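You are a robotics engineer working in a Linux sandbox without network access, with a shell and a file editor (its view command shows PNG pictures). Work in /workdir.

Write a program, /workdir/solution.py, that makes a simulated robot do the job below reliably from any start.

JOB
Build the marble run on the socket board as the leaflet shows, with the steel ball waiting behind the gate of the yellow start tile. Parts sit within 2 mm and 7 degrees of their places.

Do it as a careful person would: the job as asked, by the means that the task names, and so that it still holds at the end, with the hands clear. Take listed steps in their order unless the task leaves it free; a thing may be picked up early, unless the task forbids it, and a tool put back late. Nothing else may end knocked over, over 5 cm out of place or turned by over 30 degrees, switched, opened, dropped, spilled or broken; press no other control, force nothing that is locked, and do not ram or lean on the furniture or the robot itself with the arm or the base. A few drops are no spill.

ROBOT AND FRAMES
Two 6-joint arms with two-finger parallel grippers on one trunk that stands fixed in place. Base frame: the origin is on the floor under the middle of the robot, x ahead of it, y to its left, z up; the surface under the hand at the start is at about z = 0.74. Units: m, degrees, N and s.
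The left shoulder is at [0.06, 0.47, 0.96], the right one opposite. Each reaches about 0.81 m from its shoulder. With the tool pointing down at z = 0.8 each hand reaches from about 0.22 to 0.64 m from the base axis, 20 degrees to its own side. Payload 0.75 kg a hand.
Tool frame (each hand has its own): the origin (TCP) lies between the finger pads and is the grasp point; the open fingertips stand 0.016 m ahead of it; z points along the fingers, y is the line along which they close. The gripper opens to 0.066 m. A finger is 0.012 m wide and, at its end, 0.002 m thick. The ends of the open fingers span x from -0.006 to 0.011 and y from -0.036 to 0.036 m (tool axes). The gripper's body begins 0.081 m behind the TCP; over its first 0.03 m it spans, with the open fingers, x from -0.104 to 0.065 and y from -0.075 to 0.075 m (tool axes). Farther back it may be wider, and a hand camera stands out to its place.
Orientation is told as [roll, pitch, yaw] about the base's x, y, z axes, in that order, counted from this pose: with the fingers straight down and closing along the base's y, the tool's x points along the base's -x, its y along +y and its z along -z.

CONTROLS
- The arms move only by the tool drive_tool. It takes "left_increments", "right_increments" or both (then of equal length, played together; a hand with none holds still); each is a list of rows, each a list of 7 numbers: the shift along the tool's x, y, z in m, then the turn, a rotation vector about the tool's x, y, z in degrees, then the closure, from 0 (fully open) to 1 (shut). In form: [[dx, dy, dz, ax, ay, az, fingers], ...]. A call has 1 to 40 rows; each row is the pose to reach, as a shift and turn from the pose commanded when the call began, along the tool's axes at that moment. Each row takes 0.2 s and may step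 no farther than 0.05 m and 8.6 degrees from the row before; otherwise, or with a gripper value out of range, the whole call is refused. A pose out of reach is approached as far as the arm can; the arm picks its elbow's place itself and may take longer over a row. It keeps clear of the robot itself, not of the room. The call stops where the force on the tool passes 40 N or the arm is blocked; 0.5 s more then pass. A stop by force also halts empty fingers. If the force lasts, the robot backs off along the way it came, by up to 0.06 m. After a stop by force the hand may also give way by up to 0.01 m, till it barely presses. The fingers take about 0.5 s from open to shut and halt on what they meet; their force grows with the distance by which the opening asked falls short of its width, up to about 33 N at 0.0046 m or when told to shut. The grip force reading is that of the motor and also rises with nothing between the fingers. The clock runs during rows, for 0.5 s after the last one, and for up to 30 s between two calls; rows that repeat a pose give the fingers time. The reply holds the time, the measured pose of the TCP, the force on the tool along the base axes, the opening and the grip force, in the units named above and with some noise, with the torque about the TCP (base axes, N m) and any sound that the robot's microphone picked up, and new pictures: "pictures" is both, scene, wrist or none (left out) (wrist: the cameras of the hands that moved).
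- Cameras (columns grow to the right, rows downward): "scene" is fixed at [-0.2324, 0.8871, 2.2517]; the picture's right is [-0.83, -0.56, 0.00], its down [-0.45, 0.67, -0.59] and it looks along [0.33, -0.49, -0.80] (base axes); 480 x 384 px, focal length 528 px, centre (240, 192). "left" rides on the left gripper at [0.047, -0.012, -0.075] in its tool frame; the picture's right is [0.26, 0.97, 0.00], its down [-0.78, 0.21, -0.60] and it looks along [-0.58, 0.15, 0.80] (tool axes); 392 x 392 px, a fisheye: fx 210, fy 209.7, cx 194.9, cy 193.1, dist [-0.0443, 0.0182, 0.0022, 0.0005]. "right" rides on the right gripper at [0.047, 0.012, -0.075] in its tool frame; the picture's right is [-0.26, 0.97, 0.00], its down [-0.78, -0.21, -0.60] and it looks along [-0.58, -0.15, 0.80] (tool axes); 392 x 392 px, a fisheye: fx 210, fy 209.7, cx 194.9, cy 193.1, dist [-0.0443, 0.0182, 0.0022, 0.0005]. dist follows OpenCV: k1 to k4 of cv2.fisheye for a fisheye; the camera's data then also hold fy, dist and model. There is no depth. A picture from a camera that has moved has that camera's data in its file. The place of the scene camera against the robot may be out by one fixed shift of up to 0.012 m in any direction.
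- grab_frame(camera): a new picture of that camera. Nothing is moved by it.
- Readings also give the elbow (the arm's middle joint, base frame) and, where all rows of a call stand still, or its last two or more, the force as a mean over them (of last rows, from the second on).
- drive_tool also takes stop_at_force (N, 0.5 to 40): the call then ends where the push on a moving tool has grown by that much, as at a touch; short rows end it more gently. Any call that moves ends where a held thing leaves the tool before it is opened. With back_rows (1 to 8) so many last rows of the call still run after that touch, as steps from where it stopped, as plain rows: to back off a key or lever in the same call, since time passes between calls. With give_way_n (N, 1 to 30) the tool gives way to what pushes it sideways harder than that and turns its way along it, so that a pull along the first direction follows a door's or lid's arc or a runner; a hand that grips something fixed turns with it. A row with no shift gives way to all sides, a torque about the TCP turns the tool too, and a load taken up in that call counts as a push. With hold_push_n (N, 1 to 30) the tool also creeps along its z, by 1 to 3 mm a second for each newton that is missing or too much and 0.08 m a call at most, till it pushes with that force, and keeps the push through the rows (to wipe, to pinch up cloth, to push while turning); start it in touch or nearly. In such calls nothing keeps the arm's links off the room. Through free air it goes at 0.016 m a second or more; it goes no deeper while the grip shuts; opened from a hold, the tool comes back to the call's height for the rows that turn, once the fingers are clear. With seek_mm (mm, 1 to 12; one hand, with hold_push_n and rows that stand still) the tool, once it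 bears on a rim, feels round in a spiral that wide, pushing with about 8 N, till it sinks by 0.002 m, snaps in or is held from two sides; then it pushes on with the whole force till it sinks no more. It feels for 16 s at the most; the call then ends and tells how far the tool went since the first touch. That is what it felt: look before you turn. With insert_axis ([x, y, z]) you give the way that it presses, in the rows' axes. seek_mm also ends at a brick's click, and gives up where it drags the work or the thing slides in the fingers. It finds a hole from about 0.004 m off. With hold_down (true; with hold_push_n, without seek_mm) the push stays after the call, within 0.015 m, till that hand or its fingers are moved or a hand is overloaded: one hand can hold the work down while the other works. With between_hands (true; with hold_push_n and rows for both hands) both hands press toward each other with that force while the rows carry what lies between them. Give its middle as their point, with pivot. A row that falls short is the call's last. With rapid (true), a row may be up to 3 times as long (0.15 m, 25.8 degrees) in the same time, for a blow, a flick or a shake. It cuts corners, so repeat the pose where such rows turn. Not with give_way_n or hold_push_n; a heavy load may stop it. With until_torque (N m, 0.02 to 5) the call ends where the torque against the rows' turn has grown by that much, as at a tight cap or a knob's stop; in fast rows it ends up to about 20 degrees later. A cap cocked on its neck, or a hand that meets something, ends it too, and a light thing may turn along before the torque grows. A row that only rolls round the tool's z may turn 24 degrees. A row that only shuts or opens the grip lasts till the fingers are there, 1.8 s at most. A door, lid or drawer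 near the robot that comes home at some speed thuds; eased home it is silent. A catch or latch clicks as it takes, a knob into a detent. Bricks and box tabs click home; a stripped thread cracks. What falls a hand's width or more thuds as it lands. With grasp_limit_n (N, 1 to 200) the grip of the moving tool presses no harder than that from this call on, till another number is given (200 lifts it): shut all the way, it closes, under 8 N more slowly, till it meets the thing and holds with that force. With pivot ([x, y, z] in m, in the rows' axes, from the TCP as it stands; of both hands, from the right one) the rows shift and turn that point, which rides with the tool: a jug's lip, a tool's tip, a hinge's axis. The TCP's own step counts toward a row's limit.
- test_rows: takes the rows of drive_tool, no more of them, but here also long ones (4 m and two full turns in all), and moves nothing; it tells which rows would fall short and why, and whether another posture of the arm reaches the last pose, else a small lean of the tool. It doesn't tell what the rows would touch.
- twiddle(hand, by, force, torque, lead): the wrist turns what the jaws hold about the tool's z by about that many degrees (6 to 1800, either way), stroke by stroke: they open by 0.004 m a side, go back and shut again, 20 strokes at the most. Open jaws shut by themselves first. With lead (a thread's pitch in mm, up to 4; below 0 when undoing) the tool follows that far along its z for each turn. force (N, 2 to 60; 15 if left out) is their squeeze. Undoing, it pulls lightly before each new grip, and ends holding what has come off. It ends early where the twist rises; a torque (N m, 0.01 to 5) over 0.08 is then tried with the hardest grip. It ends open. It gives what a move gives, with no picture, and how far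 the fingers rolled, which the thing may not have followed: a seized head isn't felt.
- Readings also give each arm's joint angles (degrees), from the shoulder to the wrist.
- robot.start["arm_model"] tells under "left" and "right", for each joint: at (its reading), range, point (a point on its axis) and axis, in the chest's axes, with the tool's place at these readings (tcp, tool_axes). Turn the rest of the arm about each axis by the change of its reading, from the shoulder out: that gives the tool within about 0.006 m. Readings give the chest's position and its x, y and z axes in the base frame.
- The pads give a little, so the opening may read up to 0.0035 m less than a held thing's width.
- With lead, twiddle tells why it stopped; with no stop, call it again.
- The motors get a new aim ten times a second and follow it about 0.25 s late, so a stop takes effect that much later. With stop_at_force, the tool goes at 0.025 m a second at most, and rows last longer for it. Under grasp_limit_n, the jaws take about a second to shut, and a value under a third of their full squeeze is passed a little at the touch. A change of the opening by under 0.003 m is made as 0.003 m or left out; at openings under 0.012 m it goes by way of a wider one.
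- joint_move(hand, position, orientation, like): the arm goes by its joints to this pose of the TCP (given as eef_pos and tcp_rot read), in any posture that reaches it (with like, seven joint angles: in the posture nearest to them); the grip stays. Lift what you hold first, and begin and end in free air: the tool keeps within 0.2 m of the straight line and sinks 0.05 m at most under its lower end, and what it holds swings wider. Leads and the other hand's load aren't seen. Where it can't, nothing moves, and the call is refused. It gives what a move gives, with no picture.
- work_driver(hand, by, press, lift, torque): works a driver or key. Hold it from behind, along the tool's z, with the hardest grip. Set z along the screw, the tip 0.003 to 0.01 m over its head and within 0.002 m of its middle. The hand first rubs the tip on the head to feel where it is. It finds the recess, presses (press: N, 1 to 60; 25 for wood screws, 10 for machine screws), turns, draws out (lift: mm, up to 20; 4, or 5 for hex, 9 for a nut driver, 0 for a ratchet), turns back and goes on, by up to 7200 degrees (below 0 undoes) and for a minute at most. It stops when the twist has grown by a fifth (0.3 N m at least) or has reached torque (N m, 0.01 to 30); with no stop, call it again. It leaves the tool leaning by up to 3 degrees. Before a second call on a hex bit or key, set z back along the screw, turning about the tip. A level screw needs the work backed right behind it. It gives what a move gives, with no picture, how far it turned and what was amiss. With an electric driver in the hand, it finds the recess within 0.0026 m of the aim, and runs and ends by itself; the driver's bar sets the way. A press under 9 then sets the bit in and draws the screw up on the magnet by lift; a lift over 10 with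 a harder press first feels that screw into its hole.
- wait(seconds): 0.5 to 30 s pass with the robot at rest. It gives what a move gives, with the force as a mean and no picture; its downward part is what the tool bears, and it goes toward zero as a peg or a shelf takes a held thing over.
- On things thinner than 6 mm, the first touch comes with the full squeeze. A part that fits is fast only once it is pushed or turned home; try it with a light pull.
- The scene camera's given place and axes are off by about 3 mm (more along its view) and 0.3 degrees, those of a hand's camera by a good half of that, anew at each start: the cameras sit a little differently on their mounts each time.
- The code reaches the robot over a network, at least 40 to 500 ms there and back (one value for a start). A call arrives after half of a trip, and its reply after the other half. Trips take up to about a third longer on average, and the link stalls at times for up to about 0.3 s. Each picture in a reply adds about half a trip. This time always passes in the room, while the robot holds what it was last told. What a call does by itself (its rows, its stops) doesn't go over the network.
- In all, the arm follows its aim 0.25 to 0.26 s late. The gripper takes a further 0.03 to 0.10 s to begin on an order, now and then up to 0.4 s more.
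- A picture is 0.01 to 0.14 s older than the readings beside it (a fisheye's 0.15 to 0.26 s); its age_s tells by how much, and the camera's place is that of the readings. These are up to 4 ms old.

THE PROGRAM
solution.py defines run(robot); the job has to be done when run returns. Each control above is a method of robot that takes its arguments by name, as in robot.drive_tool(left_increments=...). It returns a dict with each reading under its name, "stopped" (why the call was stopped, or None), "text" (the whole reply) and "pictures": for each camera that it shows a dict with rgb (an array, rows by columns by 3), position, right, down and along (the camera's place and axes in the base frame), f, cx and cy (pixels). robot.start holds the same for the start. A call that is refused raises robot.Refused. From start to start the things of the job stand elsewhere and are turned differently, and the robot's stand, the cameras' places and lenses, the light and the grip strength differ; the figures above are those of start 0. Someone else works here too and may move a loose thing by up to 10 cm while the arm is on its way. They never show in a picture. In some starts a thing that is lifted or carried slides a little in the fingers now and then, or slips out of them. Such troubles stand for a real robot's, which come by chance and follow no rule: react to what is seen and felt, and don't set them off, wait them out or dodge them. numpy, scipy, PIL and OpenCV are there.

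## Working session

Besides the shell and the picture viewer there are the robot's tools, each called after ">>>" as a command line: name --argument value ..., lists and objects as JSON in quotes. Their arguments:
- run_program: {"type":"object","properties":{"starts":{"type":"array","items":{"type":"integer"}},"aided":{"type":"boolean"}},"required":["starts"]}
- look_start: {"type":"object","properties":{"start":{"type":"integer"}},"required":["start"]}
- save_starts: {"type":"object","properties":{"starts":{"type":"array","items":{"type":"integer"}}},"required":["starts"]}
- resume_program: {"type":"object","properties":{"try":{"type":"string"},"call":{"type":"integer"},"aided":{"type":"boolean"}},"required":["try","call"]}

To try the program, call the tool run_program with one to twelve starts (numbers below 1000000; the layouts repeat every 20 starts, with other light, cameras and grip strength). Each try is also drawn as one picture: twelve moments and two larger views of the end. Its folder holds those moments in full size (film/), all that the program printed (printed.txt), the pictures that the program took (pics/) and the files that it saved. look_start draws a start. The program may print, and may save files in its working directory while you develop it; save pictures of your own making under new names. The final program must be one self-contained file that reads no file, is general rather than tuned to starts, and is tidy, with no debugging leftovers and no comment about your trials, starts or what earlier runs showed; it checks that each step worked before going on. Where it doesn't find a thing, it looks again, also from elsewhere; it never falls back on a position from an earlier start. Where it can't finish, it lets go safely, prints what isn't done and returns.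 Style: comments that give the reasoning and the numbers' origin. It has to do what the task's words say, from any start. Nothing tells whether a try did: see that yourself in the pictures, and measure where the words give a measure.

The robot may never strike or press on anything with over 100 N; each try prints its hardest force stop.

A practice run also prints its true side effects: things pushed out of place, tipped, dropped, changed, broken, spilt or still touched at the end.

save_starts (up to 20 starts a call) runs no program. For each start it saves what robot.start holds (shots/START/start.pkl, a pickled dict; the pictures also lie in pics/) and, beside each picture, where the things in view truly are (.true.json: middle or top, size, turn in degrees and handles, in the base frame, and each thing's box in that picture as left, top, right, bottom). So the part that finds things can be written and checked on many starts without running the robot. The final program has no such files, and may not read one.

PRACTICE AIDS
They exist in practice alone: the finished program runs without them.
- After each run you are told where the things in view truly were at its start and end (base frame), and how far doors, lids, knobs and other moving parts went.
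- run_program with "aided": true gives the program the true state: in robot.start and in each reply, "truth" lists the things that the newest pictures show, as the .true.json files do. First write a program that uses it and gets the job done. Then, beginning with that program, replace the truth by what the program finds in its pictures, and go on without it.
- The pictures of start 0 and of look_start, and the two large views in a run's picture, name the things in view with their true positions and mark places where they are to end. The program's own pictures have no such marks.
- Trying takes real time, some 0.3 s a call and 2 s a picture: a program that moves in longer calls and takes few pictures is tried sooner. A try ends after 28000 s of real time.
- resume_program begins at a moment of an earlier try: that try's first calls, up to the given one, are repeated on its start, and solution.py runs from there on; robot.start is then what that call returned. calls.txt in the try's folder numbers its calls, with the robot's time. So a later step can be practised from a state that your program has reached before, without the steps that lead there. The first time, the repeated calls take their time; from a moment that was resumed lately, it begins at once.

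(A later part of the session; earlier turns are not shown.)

```bash
cd /workdir && ls && ls runs && wc -l src/* dev.py resume.py res.py ev.py && cat build.sh
```

```text
X.pkl
build.sh
c8.py
cal0.pkl
dev.py
dv.py
ed.py
ev.py
geo.py
kin.py
lib.py
m1.py
m2.py
m3.py
m4.py
m5.py
mont.py
mv.py
old
pics
res.py
resume.py
runs
shots
solution.py
src
start0
t1.py
t2.py
t3.py
t4.py
t5.py
t6.py
t7.py
v
vis.py
x3.py
x4.py
xlib.py
002_start9
003_start0
004_start0
005_start0
006_start0
006_start1
006_start2
007_start0
007_start1
007_start2
008_start0
008_start21
008_start42
008_start6
009_start20
009_start45
010_start20
010_start25
010_start26
  100 src/10_geometry.py
  113 src/20_linkage.py
  222 src/30_pictures.py
   79 src/35_hand.py
  109 src/40_board.py
  394 src/45_parts.py
  169 src/50_arm.py
  173 src/55_site.py
   91 src/60_plan.py
  385 src/70_job.py
   83 dev.py
    1 resume.py
   22 res.py
   44 ev.py
 1985 total
#!/bin/bash
# build.sh [extra files]: lib.py = src only; solution.py = src + extras
cd /workdir; cat src/*.py > lib.py; cat lib.py "$@" > solution.py
```

```bash
cd /workdir && cat src/70_job.py
```

```text
# --------------------------------------------------------------------------
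# The job
# --------------------------------------------------------------------------

SAFE_Z = TABLE_Z + 0.15   # a TCP at this height keeps the hand and its load over the finished run
MOST_CARRIES = 70         # the 16 parts take up to about 26, counting those to places in between
MOST_REPEATS = 4          # of the same trouble at the same step


class Builder:
    def __init__(self, robot):
        self.calibration = Calibration()
        self.arms = [Arm(robot, side, self.calibration) for side in ("right", "left")]
        self.busy = list(self.arms)   # the arms that are not parked
        self.site = self.planner = None
        self.load = None              # the part in the fingers

    # Getting about

    def rise(self, arm):
        """Go straight up out of the work."""
        if arm.tool[2, 3] < SAFE_Z - 0.01:
            arm.move(shift(z=SAFE_Z - arm.tool[2, 3]) @ arm.tool)

    def park(self, arm):
        self.rise(arm)
        spot = shoulder(arm.side) + (0.28, -0.06 * SIDE[arm.side], 0.0)
        arm.swing(arm.linkage.solve(tool_pose(spot, bearing(arm.side, spot))))
        self.busy.remove(arm)

    def engage(self, arm):
        """Only one arm is over the table at a time."""
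        for other in list(self.busy):
            if other is not arm:
                self.park(other)
        self.busy = [arm]

    def travel(self, arm, goal):
        """Go to a pose near the work, as low as is safe, since a part that slips from a low hand stays upright."""
        self.engage(arm)
        points, load = hand_points(arm.gap), self.load
        if load:
            points = np.r_[points, carry(load.held, load.kind.hull)]
        start = arm.tool
        for height in np.arange(min(start[2, 3], goal[2, 3]), SAFE_Z + 0.05, 0.01):
            up, over = (shift(z=max(0, height - pose[2, 3])) @ pose for pose in (start, goal))
            path = arm.sweep(up, over, 0.15 if load else 0.25)
            tools = np.array([arm.linkage.tool(q) for q in path])
            # On the way the joints trail their commands by up to a centimetre.
            if self.site.is_clear(carry(tools, points), 15 * MM, 11 * MM, load, TRAY_Z, leaflet=False).all():
                break
        rising = arm.straight(start, up, 0.1) if up[2, 3] > start[2, 3] else []
        sinking = arm.straight(over, goal, 0.1) if over[2, 3] > goal[2, 3] else []
        arm.follow(rising + rising[-1:] + path + path[-1:] + sinking)

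    @staticmethod
    def reachable_view(arm, spot, twist, tilt, roll=0.0):
        """A tool pose at the spot, twisted from the arm's bearing; drawn back or righted as far as the arm needs."""
        heading = bearing(arm.side, spot)
        changes = sorted(itertools.product(range(25), range(9)), key=lambda change: change[0] + 2 * change[1])
        for back, righted in changes:
            position = spot - 0.01 * back * np.array([np.cos(heading), np.sin(heading), 0])
            pose = tool_pose(position, heading + twist, tilt - 5 * DEG * righted, roll)
            if arm.can_reach(pose, 2 * DEG):
                return pose
        raise Trouble(f"the {arm.side} arm finds no pose to look from")

    # Finding things

    def find_board(self, arm, built=()):
        """Find the board from high up, trying several poses."""
        self.engage(arm)
        self.rise(arm)
        s = SIDE[arm.side]
        for x, y, z, tilt in ((0.42, 0.08, 0.96, 22), (0.36, 0.1, 1.0, 10), (0.46, 0.2, 0.98, 25), (0.38, -0.02, 1.0, 30)):
            arm.swing(arm.linkage.solve(tool_pose((x, s * y, z), -s * 15 * DEG, tilt * DEG)))
            fit = search_board(arm.look(), built)
            if fit:
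                return fit
        raise Trouble("the socket board was not found")

    def calibrate(self, arm):
        """Look at the board from postures like those of the work, the first of them well above it."""
        fit = self.find_board(arm)
        mount = find_mount(arm.side, [arm.picture, arm.robot.start["pictures"][arm.side]], arm.gap)
        fit = fit._replace(pose=arm.tool @ mount @ inv(arm.tool @ arm.mount) @ fit.pose)
        arm.mount = mount
        s, missed = SIDE[arm.side], 0
        self.note_board(arm, fit)
        middle = self.calibration.board[:3, 3]
        for forward, out, up, twist, tilt, roll in (
                (0.0, 0.08, 0.12, 20, 15, 0), (-0.01, 0.12, 0.06, -50, 0, 0), (-0.02, 0.1, 0.05, 90, 0, 0),
                (0.0, 0.03, 0.05, 0, 33, 0), (0.03, 0.09, 0.04, 30, 15, -15), (-0.14, 0.22, 0.07, 0, 15, 0)):
            pose = self.reachable_view(arm, middle + (forward, s * out, up), s * twist * DEG, tilt * DEG, s * roll * DEG)
            arm.follow(arm.sweep(arm.tool, pose))
            fit = fit_edges(arm.look(), self.calibration.board, SOCKET_EDGES, slack(10, 10, 3, 3), (10, 7, 5, 3, 2, 1.5))
            if fit.holds(0.8, 60):
                self.note_board(arm, fit)
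            elif (missed := missed + 1) > 1:
                raise Trouble("the board is not where it was")

    def note_board(self, arm, fit):
        self.calibration.add(arm.side, arm.q, fit)
        # Six errors of one standard deviation each come to 2.5.
        if self.calibration.worst_miss() > 10:
            raise Trouble("the board has moved between two pictures")

    def survey_views(self, arm):
        """Yield pictures of the arm's side of the table, its tray first."""
        s = SIDE[arm.side]
        for forward, out in ((-0.06, 0.33), (0.06, 0.33), (0.02, 0.1), (-0.12, 0.1), (0.0, 0.24), (0.0, 0.45), (-0.14, 0.4)):
            self.engage(arm)
            self.rise(arm)
            spot = np.array([self.site.board[0, 3] + forward, s * out, BOARD_Z + 0.15])
            arm.follow(arm.sweep(arm.tool, self.reachable_view(arm, spot, -bearing(arm.side, spot), 10 * DEG)))
            yield arm.look()

    def find(self, kind):
        """The loose parts of a kind.  The arm on whose side they are laid out looks first, and at all of its tray."""
        site = self.site
        if site.missing(kind) > 0:
            neighbours = [other for other in KINDS if (other is RISER) == (kind is RISER)]
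            views = itertools.chain(*map(self.survey_views, self.arms[::-1] if kind is RISER else self.arms))
            for number, shot in enumerate(views):
                site.scan(shot)
                if all(site.missing(other) <= 0 for other in (neighbours if number < 1 else [kind])):
                    break
        parts = [part for part in site.loose if part.kind is kind]
        if not parts:
            raise Trouble(f"no {kind.name} was found")
        # One that lies on the board or close by would be in the way.
        return [part for part in parts if apart(part.pose, site.board) < 0.19] or parts

    def sight(self, shot, kind, guess, but, *slacks):
        """A part's pose near a guess, or None if the picture doesn't show it there."""
        fit = locate(shot.behind(self.site.solids(but)), kind, guess, *slacks)
        return fit.pose if fit.holds(0.7) else None

    def sight_again(self, shot, part):
        yaw = 10 if isinstance(part.kind, Disc) else 3
        pose = self.sight(shot, part.kind, part.pose, part, slack(3, 1.5, 2, yaw), slack(5, 5, 10, 2 * yaw))
        if pose is None:
            raise Trouble(f"the {part.kind.name} is no longer where it was seen")
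        return pose

    def range_ball(self, arm, shot, ball):
        """The ball is too small to tell its height by its size; a second line of sight tells it to about 2 mm."""
        hover = arm.tool
        arm.move(shift(*25 * MM * unit(hover[:2, 0])) @ hover)
        second = arm.look()
        seen = self.sight_again(second, ball)
        rise = min(np.arange(-25, 26) * MM, key=lambda rise: apart(
            shot.along_sight(ball.pose, ball.pose[2, 3] + rise), second.along_sight(seen, ball.pose[2, 3] + rise)))
        if abs(rise) > 5 * MM:
            ball.pose = shot.along_sight(ball.pose, max(ball.pose[2, 3] + rise, TABLE_Z + BALL.stands))
        arm.move(hover)

    def sight_load(self, arm, shot):
        """See how the part sits in the fingers now."""
        part = self.load
        if not part.kind.fills(arm.gap):
            raise Trouble(f"the {part.kind.name} has slipped out")
        fit = locate_held(shot, part.kind, arm.tool, part.held)
        if fit.holds(0.58):
            part.held = inv(arm.tool) @ fit.pose
        elif part.kind is not BALL:   # which can't be far from where the fingers took it
            raise Trouble(f"the {part.kind.name} is not seen in the fingers")
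        part.pose = arm.tool @ part.held

    # Carrying one part

    def approach(self, parts, step):
        """Hover over a part as last seen from there, and return the plan for it."""
        looked = None
        for _ in range(5):
            leg = self.planner.best_leg(parts, self.site.board @ step.seat())
            part, arm, kind = leg.part, leg.arm, leg.part.kind
            hover = shift(z=HOVER) @ part.pose @ leg.grip
            if looked is arm and apart(hover, arm.tool) < 12 * MM and angle_between(hover, arm.tool) < 12 * DEG:
                return leg
            arm.closure = 1 - kind.opening / FULL_GAP
            self.travel(arm, hover)
            shot = arm.look()
            part.pose = self.sight_again(shot, part)
            if kind is BALL:
                self.range_ball(arm, shot, part)
            parts, looked = [part], arm
        raise Trouble(f"the {kind.name} does not stay put")

    def pick(self, leg):
        """Take the part and lift it."""
        part, arm, kind = leg.part, leg.arm, leg.part.kind
        grip = part.pose @ leg.grip
        # Just over the part the fingers are centred, so that neither comes down on it.
        entry = shift(z=11 * MM) @ grip
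        arm.move(entry, speed=0.06)
        if np.abs(to_step(inv(entry @ PINCH) @ arm.tool @ PINCH)[:2]).max() > 1.3 * MM:
            arm.line_up(PINCH, entry @ PINCH, (1.0 * MM, 3 * DEG, 3 * DEG), tries=5)
        arm.move(grip, speed=0.04)
        for _ in range(2):
            high = (arm.tool @ PINCH - grip @ PINCH)[2, 3]
            if abs(high) > 1.0 * MM:
                arm.lower(high)
        if (arm.tool @ PINCH - grip @ PINCH)[2, 3] > 3 * MM:
            raise Trouble(f"the fingers do not get down beside the {kind.name}")
        part.held, part.taken_at = inv(arm.tool) @ part.pose, arm.tool
        arm.set_gap(0)
        if not kind.fills(arm.gap):
            raise Trouble(f"the fingers missed the {kind.name}")
        self.load = part
        arm.move(shift(z=HOVER) @ arm.tool, speed=0.06)
        self.sight_load(arm, arm.look())

    def put_down(self, leg):
        """Leave the part at a place in between; there a millimetre more or less doesn't matter."""
        part, arm = leg.part, leg.arm
        self.travel(arm, shift(z=HOVER) @ leg.goal @ inv(part.held))
        self.sight_load(arm, arm.look())
        arm.move(shift(z=2.5 * MM) @ leg.goal @ inv(part.held), speed=0.04)
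        arm.lower((arm.tool @ part.held - leg.goal)[2, 3] - 0.5 * MM)
        part.pose = level(*(arm.tool @ part.held)[:2, 3], leg.goal[2, 3], yaw_of(arm.tool @ part.held))
        self.let_go(arm)

    def insert(self, leg, step):
        """Line the part up over its seat and let it drop in.

        Pushed down in the fingers, a part goes in only if it is right to half a millimetre, and
        may shove the loose board; let go just over its seat, it finds its way from 2 mm off.
        """
        part, arm, kind, site = leg.part, leg.arm, leg.part.kind, self.site
        way = inv(site.board @ step.seat()) @ leg.goal
        step.tries += 1
        self.travel(arm, shift(z=HOVER) @ leg.goal @ inv(part.held))
        for attempt in range(9):
            shot = arm.look()
            self.sight_load(arm, shot)
            goal = shift(z=kind.drop) @ site.track_seat(shot, step) @ way
            miss = to_step(inv(goal) @ part.pose)
            errors = np.array([norm(miss[:2]), norm(miss[3:5]), abs(miss[5])])
            high = (part.pose - goal)[2, 3]
            if high < 1.5 * MM and np.all(errors < (1.7 + 0.3 * attempt) * kind.within):
                self.let_go(arm)
                return
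            clear = shift(z=kind.guided - kind.drop + 3 * MM) @ goal
            if part.pose[2, 3] < clear[2, 3] - 1.5 * MM:
                arm.lower((part.pose - clear)[2, 3])
            if high > 10 * MM or norm(miss[:2]) > 3 * MM or norm(miss[3:]) > 4 * DEG:
                arm.move(clear @ inv(part.held), speed=0.05)
            arm.line_up(part.held, goal, kind.within)
            arm.lower((arm.tool @ part.held - goal)[2, 3])
        raise Trouble(f"the {kind.name} does not line up with its seat")

    def let_go(self, arm):
        arm.set_gap(self.load.kind.opening)
        self.load = None
        arm.move(shift(z=HOVER) @ arm.tool, speed=0.05)

    def check(self, arm, step):
        """Look at a step's seat, and count the step as built if its part sits there; one that lies askew is loose."""
        site, kind = self.site, step.kind
        shot = arm.look()
        step.pose = None
        seat = site.track_seat(shot.behind(kind.solids(site.board @ step.seat())), step)
        near, far = (5, 60) if isinstance(kind, Disc) else (1.5, 4)
        pose = self.sight(shot, kind, seat, None, slack(1.5, 1.5, 2, near), slack(4, 4, 10, far))
        if pose is None or (pose - seat)[2, 3] < -6 * MM:   # that is the riser under it
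            return None
        seat = kind.turned_like(seat, pose)
        miss = to_step(inv(seat) @ pose)
        if kind.sits(miss):
            step.pose = inv(site.board) @ seat @ level(miss[0], miss[1], 0, miss[5])
        return pose

    def carry(self, step):
        """Take a part to a step's seat, or on its way there."""
        leg = self.approach(self.find(step.kind), step)
        self.pick(leg)
        if not leg.final:
            self.put_down(leg)
            return
        self.insert(leg, step)
        self.site.loose.remove(leg.part)
        self.check(leg.arm, step)
        if step.pose is None:
            self.examine(step, leg.arm.tool)

    # Putting things right

    def examine(self, step, last_view=None):
        """Check a step from close by, and from a second side before giving it up."""
        for _ in range(2 if last_view is None else 1):
            arm, last_view = self.planner.view(step.kind, self.site.board @ step.seat(), last_view)
            arm.closure = 1 - step.kind.opening / FULL_GAP
            self.travel(arm, last_view)
            pose = self.check(arm, step)
            if step.pose is not None:
                return
        if pose is not None:
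            print(f"{step.name}: it lies askew")
            self.site.loose.append(Part(step.kind, pose))

    def inspect(self):
        """Check each part that has none on it, from the top down, and the seat that a part was last brought to."""
        for step in reversed(self.site.steps):
            if step.tries and all(under.pose is not None for under in step.rests_on) and not self.site.carried_by(step):
                self.examine(step)

    def free_hands(self):
        """Put what is still held back where it was taken, open the fingers and get clear."""
        for arm in self.busy:
            if self.load and self.load.kind.fills(arm.gap):
                try:
                    arm.move(shift(z=HOVER / 2) @ arm.tool, speed=0.05)
                    self.travel(arm, shift(z=HOVER) @ self.load.taken_at)
                    arm.move(shift(z=2 * MM) @ self.load.taken_at, speed=0.03)
                except Trouble as trouble:
                    print(f"Putting the {self.load.kind.name} back: {trouble}")
            self.load = None
            arm.set_gap(min(FULL_GAP, arm.gap + 10 * MM))
            self.rise(arm)

    def recover(self):
        """Whatever went wrong, anything may have moved: find the board, check the run, and forget the loose parts."""
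        site = self.site
        self.free_hands()
        site.loose.clear()
        board = self.find_board(self.busy[0], [(step.kind, step.pose) for step in site.built()]).pose
        site.board = level(*board[:2, 3], self.calibration.board[2, 3], yaw_of(board))
        overview = self.busy[0].shot()
        site.track_board(overview)
        self.inspect()
        site.scan(overview)

    # The whole job

    def prepare(self):
        self.calibration.reset()
        for arm in self.arms:
            self.calibrate(arm)
        self.site = Site(self.calibration.board)
        self.planner = Planner(self.site, self.arms)

    def build(self):
        troubles, troubled = Counter(), False
        for _ in range(MOST_CARRIES):
            try:
                if self.site is None:
                    self.prepare()
                elif troubled:
                    self.recover()
                troubled = False
                if self.site.next_step():
                    self.carry(self.site.next_step())
                if not self.site.next_step():
                    self.inspect()
                if not self.site.next_step():
                    return
            except Trouble as trouble:
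                print(f"Trouble: {trouble}")
                troubled = True
                key = str(trouble), self.site and self.site.next_step()
                troubles[key] += 1
                if troubles[key] == MOST_REPEATS:
                    return

    def finish(self):
        """Leave the hands empty and clear of the table, and tell what is missing."""
        try:
            self.free_hands()
            for arm in list(self.busy):
                self.park(arm)
        except Trouble as trouble:
            print(f"The hands may not be clear: {trouble}")
        if self.site is None:
            print("Not done: nothing is built")
        elif self.site.next_step():
            print("Not done: " + "; ".join(step.name for step in self.site.steps if step.pose is None))


def run(robot):
    builder = Builder(robot)
    try:
        builder.build()
    finally:
        builder.finish()
```

```bash
cd /workdir && cat src/10_geometry.py src/20_linkage.py src/30_pictures.py src/35_hand.py
```

```text
import copy
import itertools
from collections import Counter, namedtuple

import cv2
import numpy as np
from scipy.spatial.transform import Rotation

MM = 1e-3
DEG = np.pi / 180
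inv = np.linalg.inv
norm = np.linalg.norm


class Trouble(Exception):
    """A step did not work out; the text says which."""


# --------------------------------------------------------------------------
# Poses: 4 x 4 matrices, in metres and radians
# --------------------------------------------------------------------------

def frame(rotation=np.eye(3), position=(0, 0, 0)):
    pose = np.eye(4)
    pose[:3, :3] = rotation
    pose[:3, 3] = position
    return pose


def shift(x=0.0, y=0.0, z=0.0):
    return frame(position=(x, y, z))


def turn(axis, angle):
    """A turn about the axis "x", "y" or "z"."""
    i, j = {"x": (1, 2), "y": (2, 0), "z": (0, 1)}[axis]
    pose = np.eye(4)
    pose[i, i] = pose[j, j] = np.cos(angle)
    pose[j, i] = np.sin(angle)
    pose[i, j] = -pose[j, i]
    return pose


def level(x, y, z, yaw=0.0):
    return shift(x, y, z) @ turn("z", yaw)


def carry(pose, points):
    """Points given in a pose's own axes, in the axes that the pose is given in; for one pose or many."""
    origin = pose[:3, 3] if pose.ndim == 2 else pose[:, None, :3, 3]
    return np.asarray(points) @ np.swapaxes(pose[..., :3, :3], -1, -2) + origin


def from_step(step):
    """Six numbers (shift, rotation vector) as a pose; for one step or many."""
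    pose = np.zeros(step.shape[:-1] + (4, 4))
    pose[..., :3, :3] = Rotation.from_rotvec(step[..., 3:]).as_matrix()
    pose[..., :3, 3], pose[..., 3, 3] = step[..., :3], 1
    return pose


def to_step(pose):
    return np.r_[pose[:3, 3], Rotation.from_matrix(pose[:3, :3]).as_rotvec()]


def between(start, end, share):
    step = to_step(inv(start) @ end)
    return start @ from_step(share * step)


def wrap(angle, period=2 * np.pi):
    return (angle + period / 2) % period - period / 2


def yaw_of(pose):
    return np.arctan2(pose[1, 0] - pose[0, 1], pose[0, 0] + pose[1, 1])


def lean_of(pose):
    return np.arccos(np.clip(pose[2, 2], -1, 1))


def apart(a, b):
    """The distance between two poses, seen from above."""
    return norm(a[:2, 3] - b[:2, 3])


def angle_between(a, b):
    """The turn from one pose to another, or to each of many."""
    return np.arccos(np.clip(((a[:3, :3] * b[..., :3, :3]).sum((-1, -2)) - 1) / 2, -1, 1))


def ramp(values, zero, one):
    return np.clip((values - zero) / (one - zero), 0, 1)


def unit(vectors):
    return vectors / np.maximum(norm(vectors, axis=-1, keepdims=True), 1e-12)


# --------------------------------------------------------------------------
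# The arms' linkage (lengths and ranges from robot.start["arm_model"])
# --------------------------------------------------------------------------

SIDE = {"left": 1, "right": -1}
UPPER_ARM = np.array([0.06, 0.0, 0.3])
FOREARM = 0.3
WRIST_TO_TCP = 0.1998
DOWN = frame(np.diag([-1.0, 1.0, -1.0]))   # the tool at roll = pitch = yaw = 0

# The joints are kept well inside their ranges.  With the elbow straighter than
# 40 degrees its friction reads as 40 N and stops the call, and with the wrist
# straighter than 15 degrees the rows fall short.
JOINT_LOW = np.array([-120, -40, 40, -150, 15, -168]) * DEG
JOINT_HIGH = np.array([120, 68, 150, 150, 115, 168]) * DEG


def shoulder(side):
    return np.array([0.06, 0.47 * SIDE[side], 0.96])


def chain(side, q):
    """The TCP's pose at the joint angles q, and a point and the axis of each joint."""
    links = (None, None, UPPER_ARM, (0, 0, FOREARM), None, None)
    pose = shift(*shoulder(side))
    points, axes = [], []
    for link, axis, angle in zip(links, "zyyzyz", q):
        if link is not None:
            pose = pose @ shift(*link)
        pose = pose @ turn(axis, angle)
        points.append(pose[:3, 3])
        axes.append(pose[:3, "xyz".index(axis)])
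    return pose @ shift(z=WRIST_TO_TCP), np.array(points), np.array(axes)


def jacobian(side, q):
    """How the TCP shifts and turns (base axes) with each joint."""
    pose, points, axes = chain(side, q)
    return np.r_[np.cross(axes, pose[:3, 3] - points).T, axes.T]


def joints_for(side, pose):
    """The inverse of chain for one pose or many, elbow up; beyond the reach it gives a straight elbow."""
    x, y, z = (pose[..., :3, 3] - pose[..., :3, 2] * WRIST_TO_TCP - shoulder(side)).T
    upper, crook = norm(UPPER_ARM), np.arctan2(UPPER_ARM[0], UPPER_ARM[2])
    bend = np.arccos(np.clip((x * x + y * y + z * z - upper ** 2 - FOREARM ** 2) / (2 * upper * FOREARM), -1, 1))
    q1 = np.arctan2(y, x)
    q2 = np.arctan2(np.hypot(x, y), z) - crook - np.arctan2(FOREARM * np.sin(bend), upper + FOREARM * np.cos(bend))
    q3 = bend + crook
    rest = Rotation.from_euler("zy", -np.array([q1, q2 + q3]).T).as_matrix() @ pose[..., :3, :3]
    return np.array([q1, q2, q3, np.arctan2(rest[..., 1, 2], rest[..., 0, 2]),
                     np.arccos(np.clip(rest[..., 2, 2], -1, 1)), np.arctan2(rest[..., 2, 1], -rest[..., 2, 0])]).T


def joint_room(q):
    """How far each joint is from the nearer of its limits; below 0 if beyond it."""
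    return np.minimum(q - JOINT_LOW, JOINT_HIGH - q)


def weight_torques(side, q):
    """The links' weight on each joint, in N m; rough masses do, as their effect is fitted."""
    pose, points, axes = chain(side, q)
    masses = (((points[0] + points[2]) / 2, 0.8, 1), ((points[2] + points[3]) / 2, 0.8, 2),
              (points[3] + 0.09 * pose[:3, 2], 0.9, 5))
    torques = np.zeros(6)
    for centre, mass, last in masses:
        lever = centre - points[:last + 1]
        torques[:last + 1] += 9.81 * mass * (lever[:, 0] * axes[:last + 1, 1] - lever[:, 1] * axes[:last + 1, 0])
    return torques


def read_pose(side, reply):
    rotation = Rotation.from_euler("xyz", reply[side + "_tcp_rot"], degrees=True).as_matrix()
    return frame(rotation @ DOWN[:3, :3], reply[side + "_eef_pos"])


def read_joints(side, reply):
    """The joint angles, sharpened by the TCP's reading: their 0.1 degree is 1 mm at the hand."""
    s = -SIDE[side]
    q = np.array(reply[side + "_joint angles"])[[0, 1, 3, 4, 5, 6]] * DEG * [s, 1, 1, s, 1, s]
    read, own = read_pose(side, reply), chain(side, q)[0]
    miss = np.r_[(read - own)[:3, 3], to_step(read @ inv(own))[3:]]
    rounding = np.repeat([0.1 * MM, 0.05 * DEG], 3)
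    rows = jacobian(side, q) / rounding[:, None]
    return q + np.linalg.solve(rows.T @ rows + np.eye(6) / (0.06 * DEG) ** 2, rows.T @ (miss / rounding))


class Linkage:
    """Where the hand truly is at given motor readings.

    The faults are an offset of each joint, the give of joints 2 to 5 per N m of
    weight, and a small shift and turn of the hand on the wrist.
    """

    SPREAD = np.r_[[2 * DEG] * 6, [0.6 * DEG] * 4, [0.7 * MM] * 3, [0.15 * DEG] * 3]

    def __init__(self, side, faults=np.zeros(16)):
        self.side = side
        self.faults = faults
        self.hand = from_step(faults[10:])

    def bend(self, q):
        return self.faults[:6] + np.r_[0, self.faults[6:10], 0] * weight_torques(self.side, q)

    def tool(self, q):
        return chain(self.side, q + self.bend(q))[0] @ self.hand

    def solve(self, pose):
        """The readings at which the tool is truly at this pose."""
        true = joints_for(self.side, pose @ inv(self.hand))
        return true - self.bend(true - self.bend(true))


# --------------------------------------------------------------------------
# Pictures, and fitting a thing's edges to them
# --------------------------------------------------------------------------

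def plan_grid(reach, cell):
    ticks = np.arange(-round(reach / cell), round(reach / cell) + 1) * cell
    return np.meshgrid(ticks, ticks)


class Shot:
    """A hand camera's picture, the camera's true pose (eye) and the pixels that the hand leaves free."""

    def __init__(self, picture, eye=np.eye(4)):
        self.rgb = np.asarray(picture["rgb"], np.float32)
        self.focal = np.array([picture["f"], picture["fy"]])
        self.centre = np.array([picture["cx"], picture["cy"]])
        self.dist = np.r_[np.asarray(picture["dist"])[::-1], 1.0]
        self.eye = eye
        self.free = np.zeros(self.rgb.shape[:2], np.uint8)
        # The fisheye's circle ends at about 225 px.
        cv2.circle(self.free, tuple(int(c) for c in self.centre), 216, 1, -1)
        self.free[:4] = self.free[-4:] = self.free[:, :4] = self.free[:, -4:] = 0
        self.blocks = []

    def behind(self, solids):
        """The same shot, with more upright cylinders in the way."""
        shot = copy.copy(self)
        shot.blocks = self.blocks + list(solids)
        return shot

    def blurred(self, pixels):
        shot = copy.copy(self)
        shot.rgb = cv2.GaussianBlur(self.rgb, (0, 0), pixels)
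        return shot

    def pixels(self, points):
        seen = (points - self.eye[:3, 3]) @ self.eye[:3, :3]
        radius = np.maximum(np.hypot(seen[..., 0], seen[..., 1]), 1e-12)
        angle = np.minimum(np.arctan2(radius, seen[..., 2]), 1.5)
        scale = angle * np.polyval(self.dist, angle ** 2) / radius
        return seen[..., :2] * scale[..., None] * self.focal + self.centre

    def along_sight(self, pose, height):
        """A pose, slid along the line of sight to another height."""
        sight = (pose - self.eye)[:3, 3]
        return shift(*sight * (height - pose[2, 3]) / sight[2]) @ pose

    def sample(self, pixels, image=None, how=cv2.INTER_LINEAR):
        image = self.rgb if image is None else image
        flat = np.asarray(pixels, np.float32).reshape(-1, pixels.shape[-2], 2)
        return cv2.remap(image, flat, None, how).reshape(pixels.shape[:-1] + image.shape[2:])

    def shows(self, points):
        """Which points are hidden neither by the hand nor by an upright cylinder in blocks."""
        shown = self.sample(self.pixels(points), self.free, cv2.INTER_NEAREST) > 0
        sight = self.eye[:3, 3] - points
        slope = sight[..., :2] / np.maximum(sight[..., 2:], 1e-6)
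        corners = np.r_[points.reshape(-1, 3), self.eye[None, :3, 3]]
        least, most = corners.min(0), corners.max(0)
        for middle, radius, low, high in self.blocks:
            if high < least[2] or np.any(middle + radius < least[:2]) or np.any(middle - radius > most[:2]):
                continue
            offset = middle - points[..., :2]
            rise = (offset * slope).sum(-1) / np.maximum((slope ** 2).sum(-1), 1e-9)
            rise = np.clip(rise, np.maximum(low - points[..., 2], 0), high - points[..., 2])
            shown &= (rise < 0) | (norm(offset - slope * rise[..., None], axis=-1) > radius)
        return shown

    def plan(self, pose, reach, cell):
        """The square of the plane z = 0 of a pose, seen straight on (rows along its y): colours, shown, points."""
        x, y = plan_grid(reach, cell)
        points = carry(pose, np.dstack([x, y, 0 * x]))
        return self.sample(self.pixels(points)), self.shows(points), points


class Edges:
    """Points on a thing's edges in its own axes.

    Each has the edge's direction, a direction across it, and the weights of red,
    green and blue in what grows across it (all 0: any change of colour will do).
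    """

    def __init__(self, points, along, across, grows):
        self.points = np.asarray(points, float)
        self.along, self.across, self.grows = (
            np.broadcast_to(np.asarray(a, float), self.points.shape) for a in (along, across, grows))

    def fields(self):
        return self.points, self.along, self.across, self.grows

    def __add__(self, other):
        return Edges(*map(np.concatenate, zip(self.fields(), other.fields())))

    def __getitem__(self, chosen):
        return Edges(*(field[chosen] for field in self.fields()))

    def at(self, pose):
        rotation = pose[:3, :3].T
        return Edges(carry(pose, self.points), self.along @ rotation, self.across @ rotation, self.grows)


ANY = np.zeros(3)
BRIGHT = np.ones(3) / 3
RED, GREEN, BLUE = np.eye(3)


def joined(pieces):
    pieces = list(pieces)
    return sum(pieces[1:], pieces[0])


def line(start, end, across, grows, count):
    start, end = np.array(start, float), np.array(end, float)
    share = (np.arange(count)[:, None] + 0.5) / count
    return Edges(start + (end - start) * share, unit(end - start), across, grows)


def arc(radius, z, grows, count, first=0.0, last=360.0, middle=(0.0, 0.0)):
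    """Part of a level circle, between two angles in degrees; across is outward."""
    angle = (first + (np.arange(count) + 0.5) * (last - first) / count) * DEG
    out = np.c_[np.cos(angle), np.sin(angle), 0 * angle]
    return Edges(out * radius + [*middle, z], np.c_[-out[:, 1], out[:, 0], 0 * angle], out, grows)


def hexagon(apothem, z, grows, count):
    """The straight part of a hexagon's sides, two of which face along x."""
    side = line((apothem, -0.45 * apothem, z), (apothem, 0.45 * apothem, z), (1, 0, 0), grows, count)
    return joined(side.at(turn("z", k * 60 * DEG)) for k in range(6))


def edge_strength(change, grows):
    """How well changes of colour across edges (..., edges, 3) agree with what is to grow there."""
    return np.where(grows.any(-1), (change * grows).sum(-1), norm(change, axis=-1) / np.sqrt(3))


def match_scores(shot, poses, edges, blur=1.0, full=12.0):
    """For each of many poses, the share of the shown edges that have a step of `full` grey levels."""
    poses = np.asarray(poses)
    image = cv2.GaussianBlur(shot.rgb, (0, 0), 0.7 * blur)
    step = 1.2 * blur * norm(poses[0, :3, 3] - shot.eye[:3, 3]) / shot.focal[0] * edges.across
    near, far = carry(poses, edges.points - step), carry(poses, edges.points + step)
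    change = shot.sample(shot.pixels(far), image) - shot.sample(shot.pixels(near), image)
    shown = shot.shows(near) & shot.shows(far)
    strength = np.tanh(edge_strength(change, edges.grows) / full)
    return (strength * shown).sum(1) / np.maximum(shown.sum(1), 0.3 * shown.shape[1])


def search(shot, guess, edges, spread):
    """The pose near a guess at which edges match best: random tries, drawn ever closer around the best so far."""
    draws = np.random.default_rng(0)
    steps = np.zeros((1, 6))
    for scale, blur, count in ((1.0, 2.0, 2000), (0.35, 1.6, 800), (0.15, 1.2, 500), (0.07, 1.0, 500)):
        steps = np.r_[steps, draws.choice(steps, count) + scale * draws.normal(size=(count, 6))]
        scores = match_scores(shot, guess @ from_step(steps * spread), edges, blur, 25) - 0.008 * (steps ** 2).sum(1)
        steps = steps[np.argsort(-scores)[:25]]
    return guess @ from_step(steps[0] * spread)


def nearest_steps(shot, edges, span):
    """Look up to span px to both sides of each edge: the best step's pixel, the normal, the
    step's height, and +1 or -1 as the picture gets brighter or darker along the normal."""
    pixel = shot.pixels(edges.points)
    along = unit(shot.pixels(edges.points + 0.1 * MM * edges.along) - pixel)
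    normal = along[:, ::-1] * [-1, 1]
    normal *= np.sign((normal * (shot.pixels(edges.points + 0.1 * MM * edges.across) - pixel)).sum(1))[:, None]
    ticks = np.arange(-span - 1.5, span + 1.51, 0.5)
    comb = pixel[:, None] + normal[:, None] * ticks[:, None]
    colour = sum(shot.sample(comb + k * along[:, None], how=cv2.INTER_CUBIC) for k in (-1, 0, 1)) / 3
    change = colour[:, 2:] - colour[:, :-2]
    slope = edge_strength((change[:, :-2] + 2 * change[:, 1:-1] + change[:, 2:]) / 4, edges.grows[:, None])
    before, here, after, ticks = slope[:, :-2], slope[:, 1:-1], slope[:, 2:], ticks[3:-3]
    peaks = np.where((here >= before) & (here > after), here, 0)
    best = np.arange(len(pixel)), np.argmax(peaks * np.exp(-0.5 * (ticks / span) ** 2), 1)
    curve = np.minimum(before[best] - 2 * here[best] + after[best], -1e-6)
    offset = ticks[best[1]] + np.clip(0.25 * (before[best] - after[best]) / curve, -0.5, 0.5)
    return pixel + normal * offset[:, None], normal, peaks[best], np.sign(change[:, 2:-2][best].sum(-1))


class Fit(namedtuple("Fit", "pose information matched shown")):
    """A fitted pose, how firmly the picture holds its six numbers, and how many of the shown edge points match."""

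    def holds(self, share, least=10):
        return self.matched >= max(least, share * self.shown)


def fit_edges(shot, pose, edges, slack, spans=(3, 2, 1.5), expected=None, faint=3.0):
    """Shift and turn a thing till its edges lie on the picture's.

    slack is how far each of the six numbers of a step from the expected pose may be
    out.  A seventh unknown takes up that bright areas grow by some tenths of a pixel.
    """
    expected = pose if expected is None else expected
    prior = 1 / np.r_[slack, 0.2] ** 2
    glow = 0.0
    for span in spans:
        own = edges[shot.shows(carry(pose, edges.points))]
        if len(own.points) < 6:
            return Fit(pose, np.zeros((6, 6)), 0, 0)
        found, normal, height, rises = nearest_steps(shot, own.at(pose), span)
        trust = np.clip(height / faint - 1, 0, 1)
        for round_ in range(4):
            points = carry(pose, own.points)
            pixel = shot.pixels(points)
            pull = np.stack([((shot.pixels(points + 1e-6 * axis) - pixel) * normal).sum(1) * 1e6
                             for axis in pose[:3, :3].T], 1)
            rows = np.c_[pull, np.cross(own.points, pull), -rises]
            miss = ((found - pixel) * normal).sum(1) - glow * rows[:, 6]
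            # Neighbouring points err together, so each counts as good to 0.4 px only.
            weight = trust / (1 + (miss / max(0.6, span / (1 + round_))) ** 2) ** 2 / 0.4 ** 2
            information = rows.T @ (rows * weight[:, None])
            step = np.linalg.solve(information + np.diag(prior), rows.T @ (weight * miss)
                                   - prior * np.r_[to_step(inv(expected) @ pose), glow])
            pose, glow = pose @ from_step(step[:6]), glow + step[6]
    information = information[:6, :6] - np.outer(information[:6, 6], information[6, :6]) / (information[6, 6] + prior[6])
    return Fit(pose, information, int(((np.abs(miss) < 0.8) & (height > faint)).sum()), len(miss))


def slack(across, up, lean, yaw):
    """A fit's slack from mm across, mm up, degrees of lean and degrees of yaw."""
    return np.array([across * MM, across * MM, up * MM, lean * DEG, lean * DEG, yaw * DEG])


# --------------------------------------------------------------------------
# The hand as its own camera sees it
# --------------------------------------------------------------------------

FULL_GAP = 0.066
PINCH = shift(3.6 * MM, 0, 16.3 * MM)   # midway between the fingertips' edges, where the toed-in fingers grip


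def tool_pose(position, heading, tilt=0.0, roll=0.0):
    """The tool with its camera behind it as seen along heading, and its fingers tilted that way."""
    return level(*position, heading) @ turn("x", roll) @ turn("y", -tilt) @ DOWN


def nominal_mount(side):
    """The camera in the tool's axes, as the robot's description gives it."""
    s = SIDE[side]
    axes = np.array([[0.26 * s, 0.97, 0.0], [-0.78, 0.21 * s, -0.6], [-0.58, 0.15 * s, 0.8]]).T
    return frame(Rotation.from_matrix(axes).as_matrix(), (0.047, -0.012 * s, -0.075))


def finger_corners(gap, s):
    """One finger's outline, measured in hand pictures: the near and the far corner of its
    tip, a point up its far edge and one up its back (s is the sign of its y)."""
    corners = np.array([(8.8, 0.1, 16.8), (-1.6, 0.1, 16.8), (-23.1, 5.8, -45), (16.7, 19.6, -25)]) * MM
    return (corners + (0, gap / 2, 0)) * (1, s, 1)


def hand_points(gap):
    """Points on the outside of the fingers and of the gripper's body."""
    points = []
    for s in (-1, 1):
        near, far, up, back = finger_corners(gap, s)
        outer = np.array([0, s, 0]) * MM
        for tip, root in ((near + 2 * outer, back), (far + 2 * outer, up + 20 * outer), (near, back - 16 * outer), (far, up)):
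            points += [tip + share * (root - tip) for share in (0, 0.12, 0.3, 0.6, 1)]
    body = itertools.product(np.linspace(-104, 65, 7), np.linspace(-75, 75, 7))
    return np.array(points + [np.array([x, y, -81]) * MM for x, y in body if x in (-104, 65) or abs(y) == 75])


def finger_edges(gap):
    pieces = []
    for s in (-1, 1):
        near, far, up, back = finger_corners(gap, s)
        pieces += [line(near + 0.15 * (far - near), far + 0.15 * (near - far), (0, -s, 0), BRIGHT, 6),
                   line(far + 0.03 * (up - far), up, (0, -s, 0), BRIGHT, 14),
                   line(near + 0.05 * (back - near), back, (1, 0, 0.3), BRIGHT, 14)]
    return joined(pieces)


def find_mount(side, pictures, gap):
    """The camera's true place on the hand, from the fingers' outline.

    The brightest of several pictures at each pixel shows the black fingers on a light ground.
    """
    shot = Shot({**pictures[0], "rgb": np.max([p["rgb"] for p in pictures], 0)}, nominal_mount(side))
    edges = finger_edges(gap)
    # The cameras are off by about 1 mm across their view and 2 mm along it.
    steps = itertools.product(np.arange(-4, 4.1, 0.5), np.arange(-4, 4.1, 0.5), np.arange(-7, 7.1, 1))
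    tries = [shift(*shot.eye[:3, :3] @ step * MM) for step in np.array(list(steps))]
    first = tries[np.argmax(match_scores(shot, tries, edges, full=60))]
    fit = fit_edges(shot, first, edges, slack(3, 3, 0.2, 0.2), expected=np.eye(4), faint=8)
    if not fit.holds(0.7):
        raise Trouble(f"the {side} camera does not show its fingers clearly")
    return inv(fit.pose) @ shot.eye


def mask_hand(shot, tool, gap):
    """Strike the fingers, their knuckles and the palm out of a shot's free pixels."""
    hidden = np.zeros_like(shot.free)
    for s in (-1, 1):
        near, far, up, back = finger_corners(gap, s)
        knuckle = [back + np.array([x, s * y, z]) * MM for x, y, z in ((6, 4, -6), (10, 25, -15), (-20, 60, -45))]
        corners = np.array([near, back, *knuckle, far + 1.4 * (up - far), far, near])
        outline = np.concatenate([np.linspace(a, b, 8) for a, b in zip(corners, corners[1:])])
        cv2.fillPoly(hidden, [np.int32(np.round(shot.pixels(carry(tool, outline))))], 1)
    hidden[340:] = 1
    shot.free[cv2.dilate(hidden, np.ones((5, 5), np.uint8)) > 0] = 0
```

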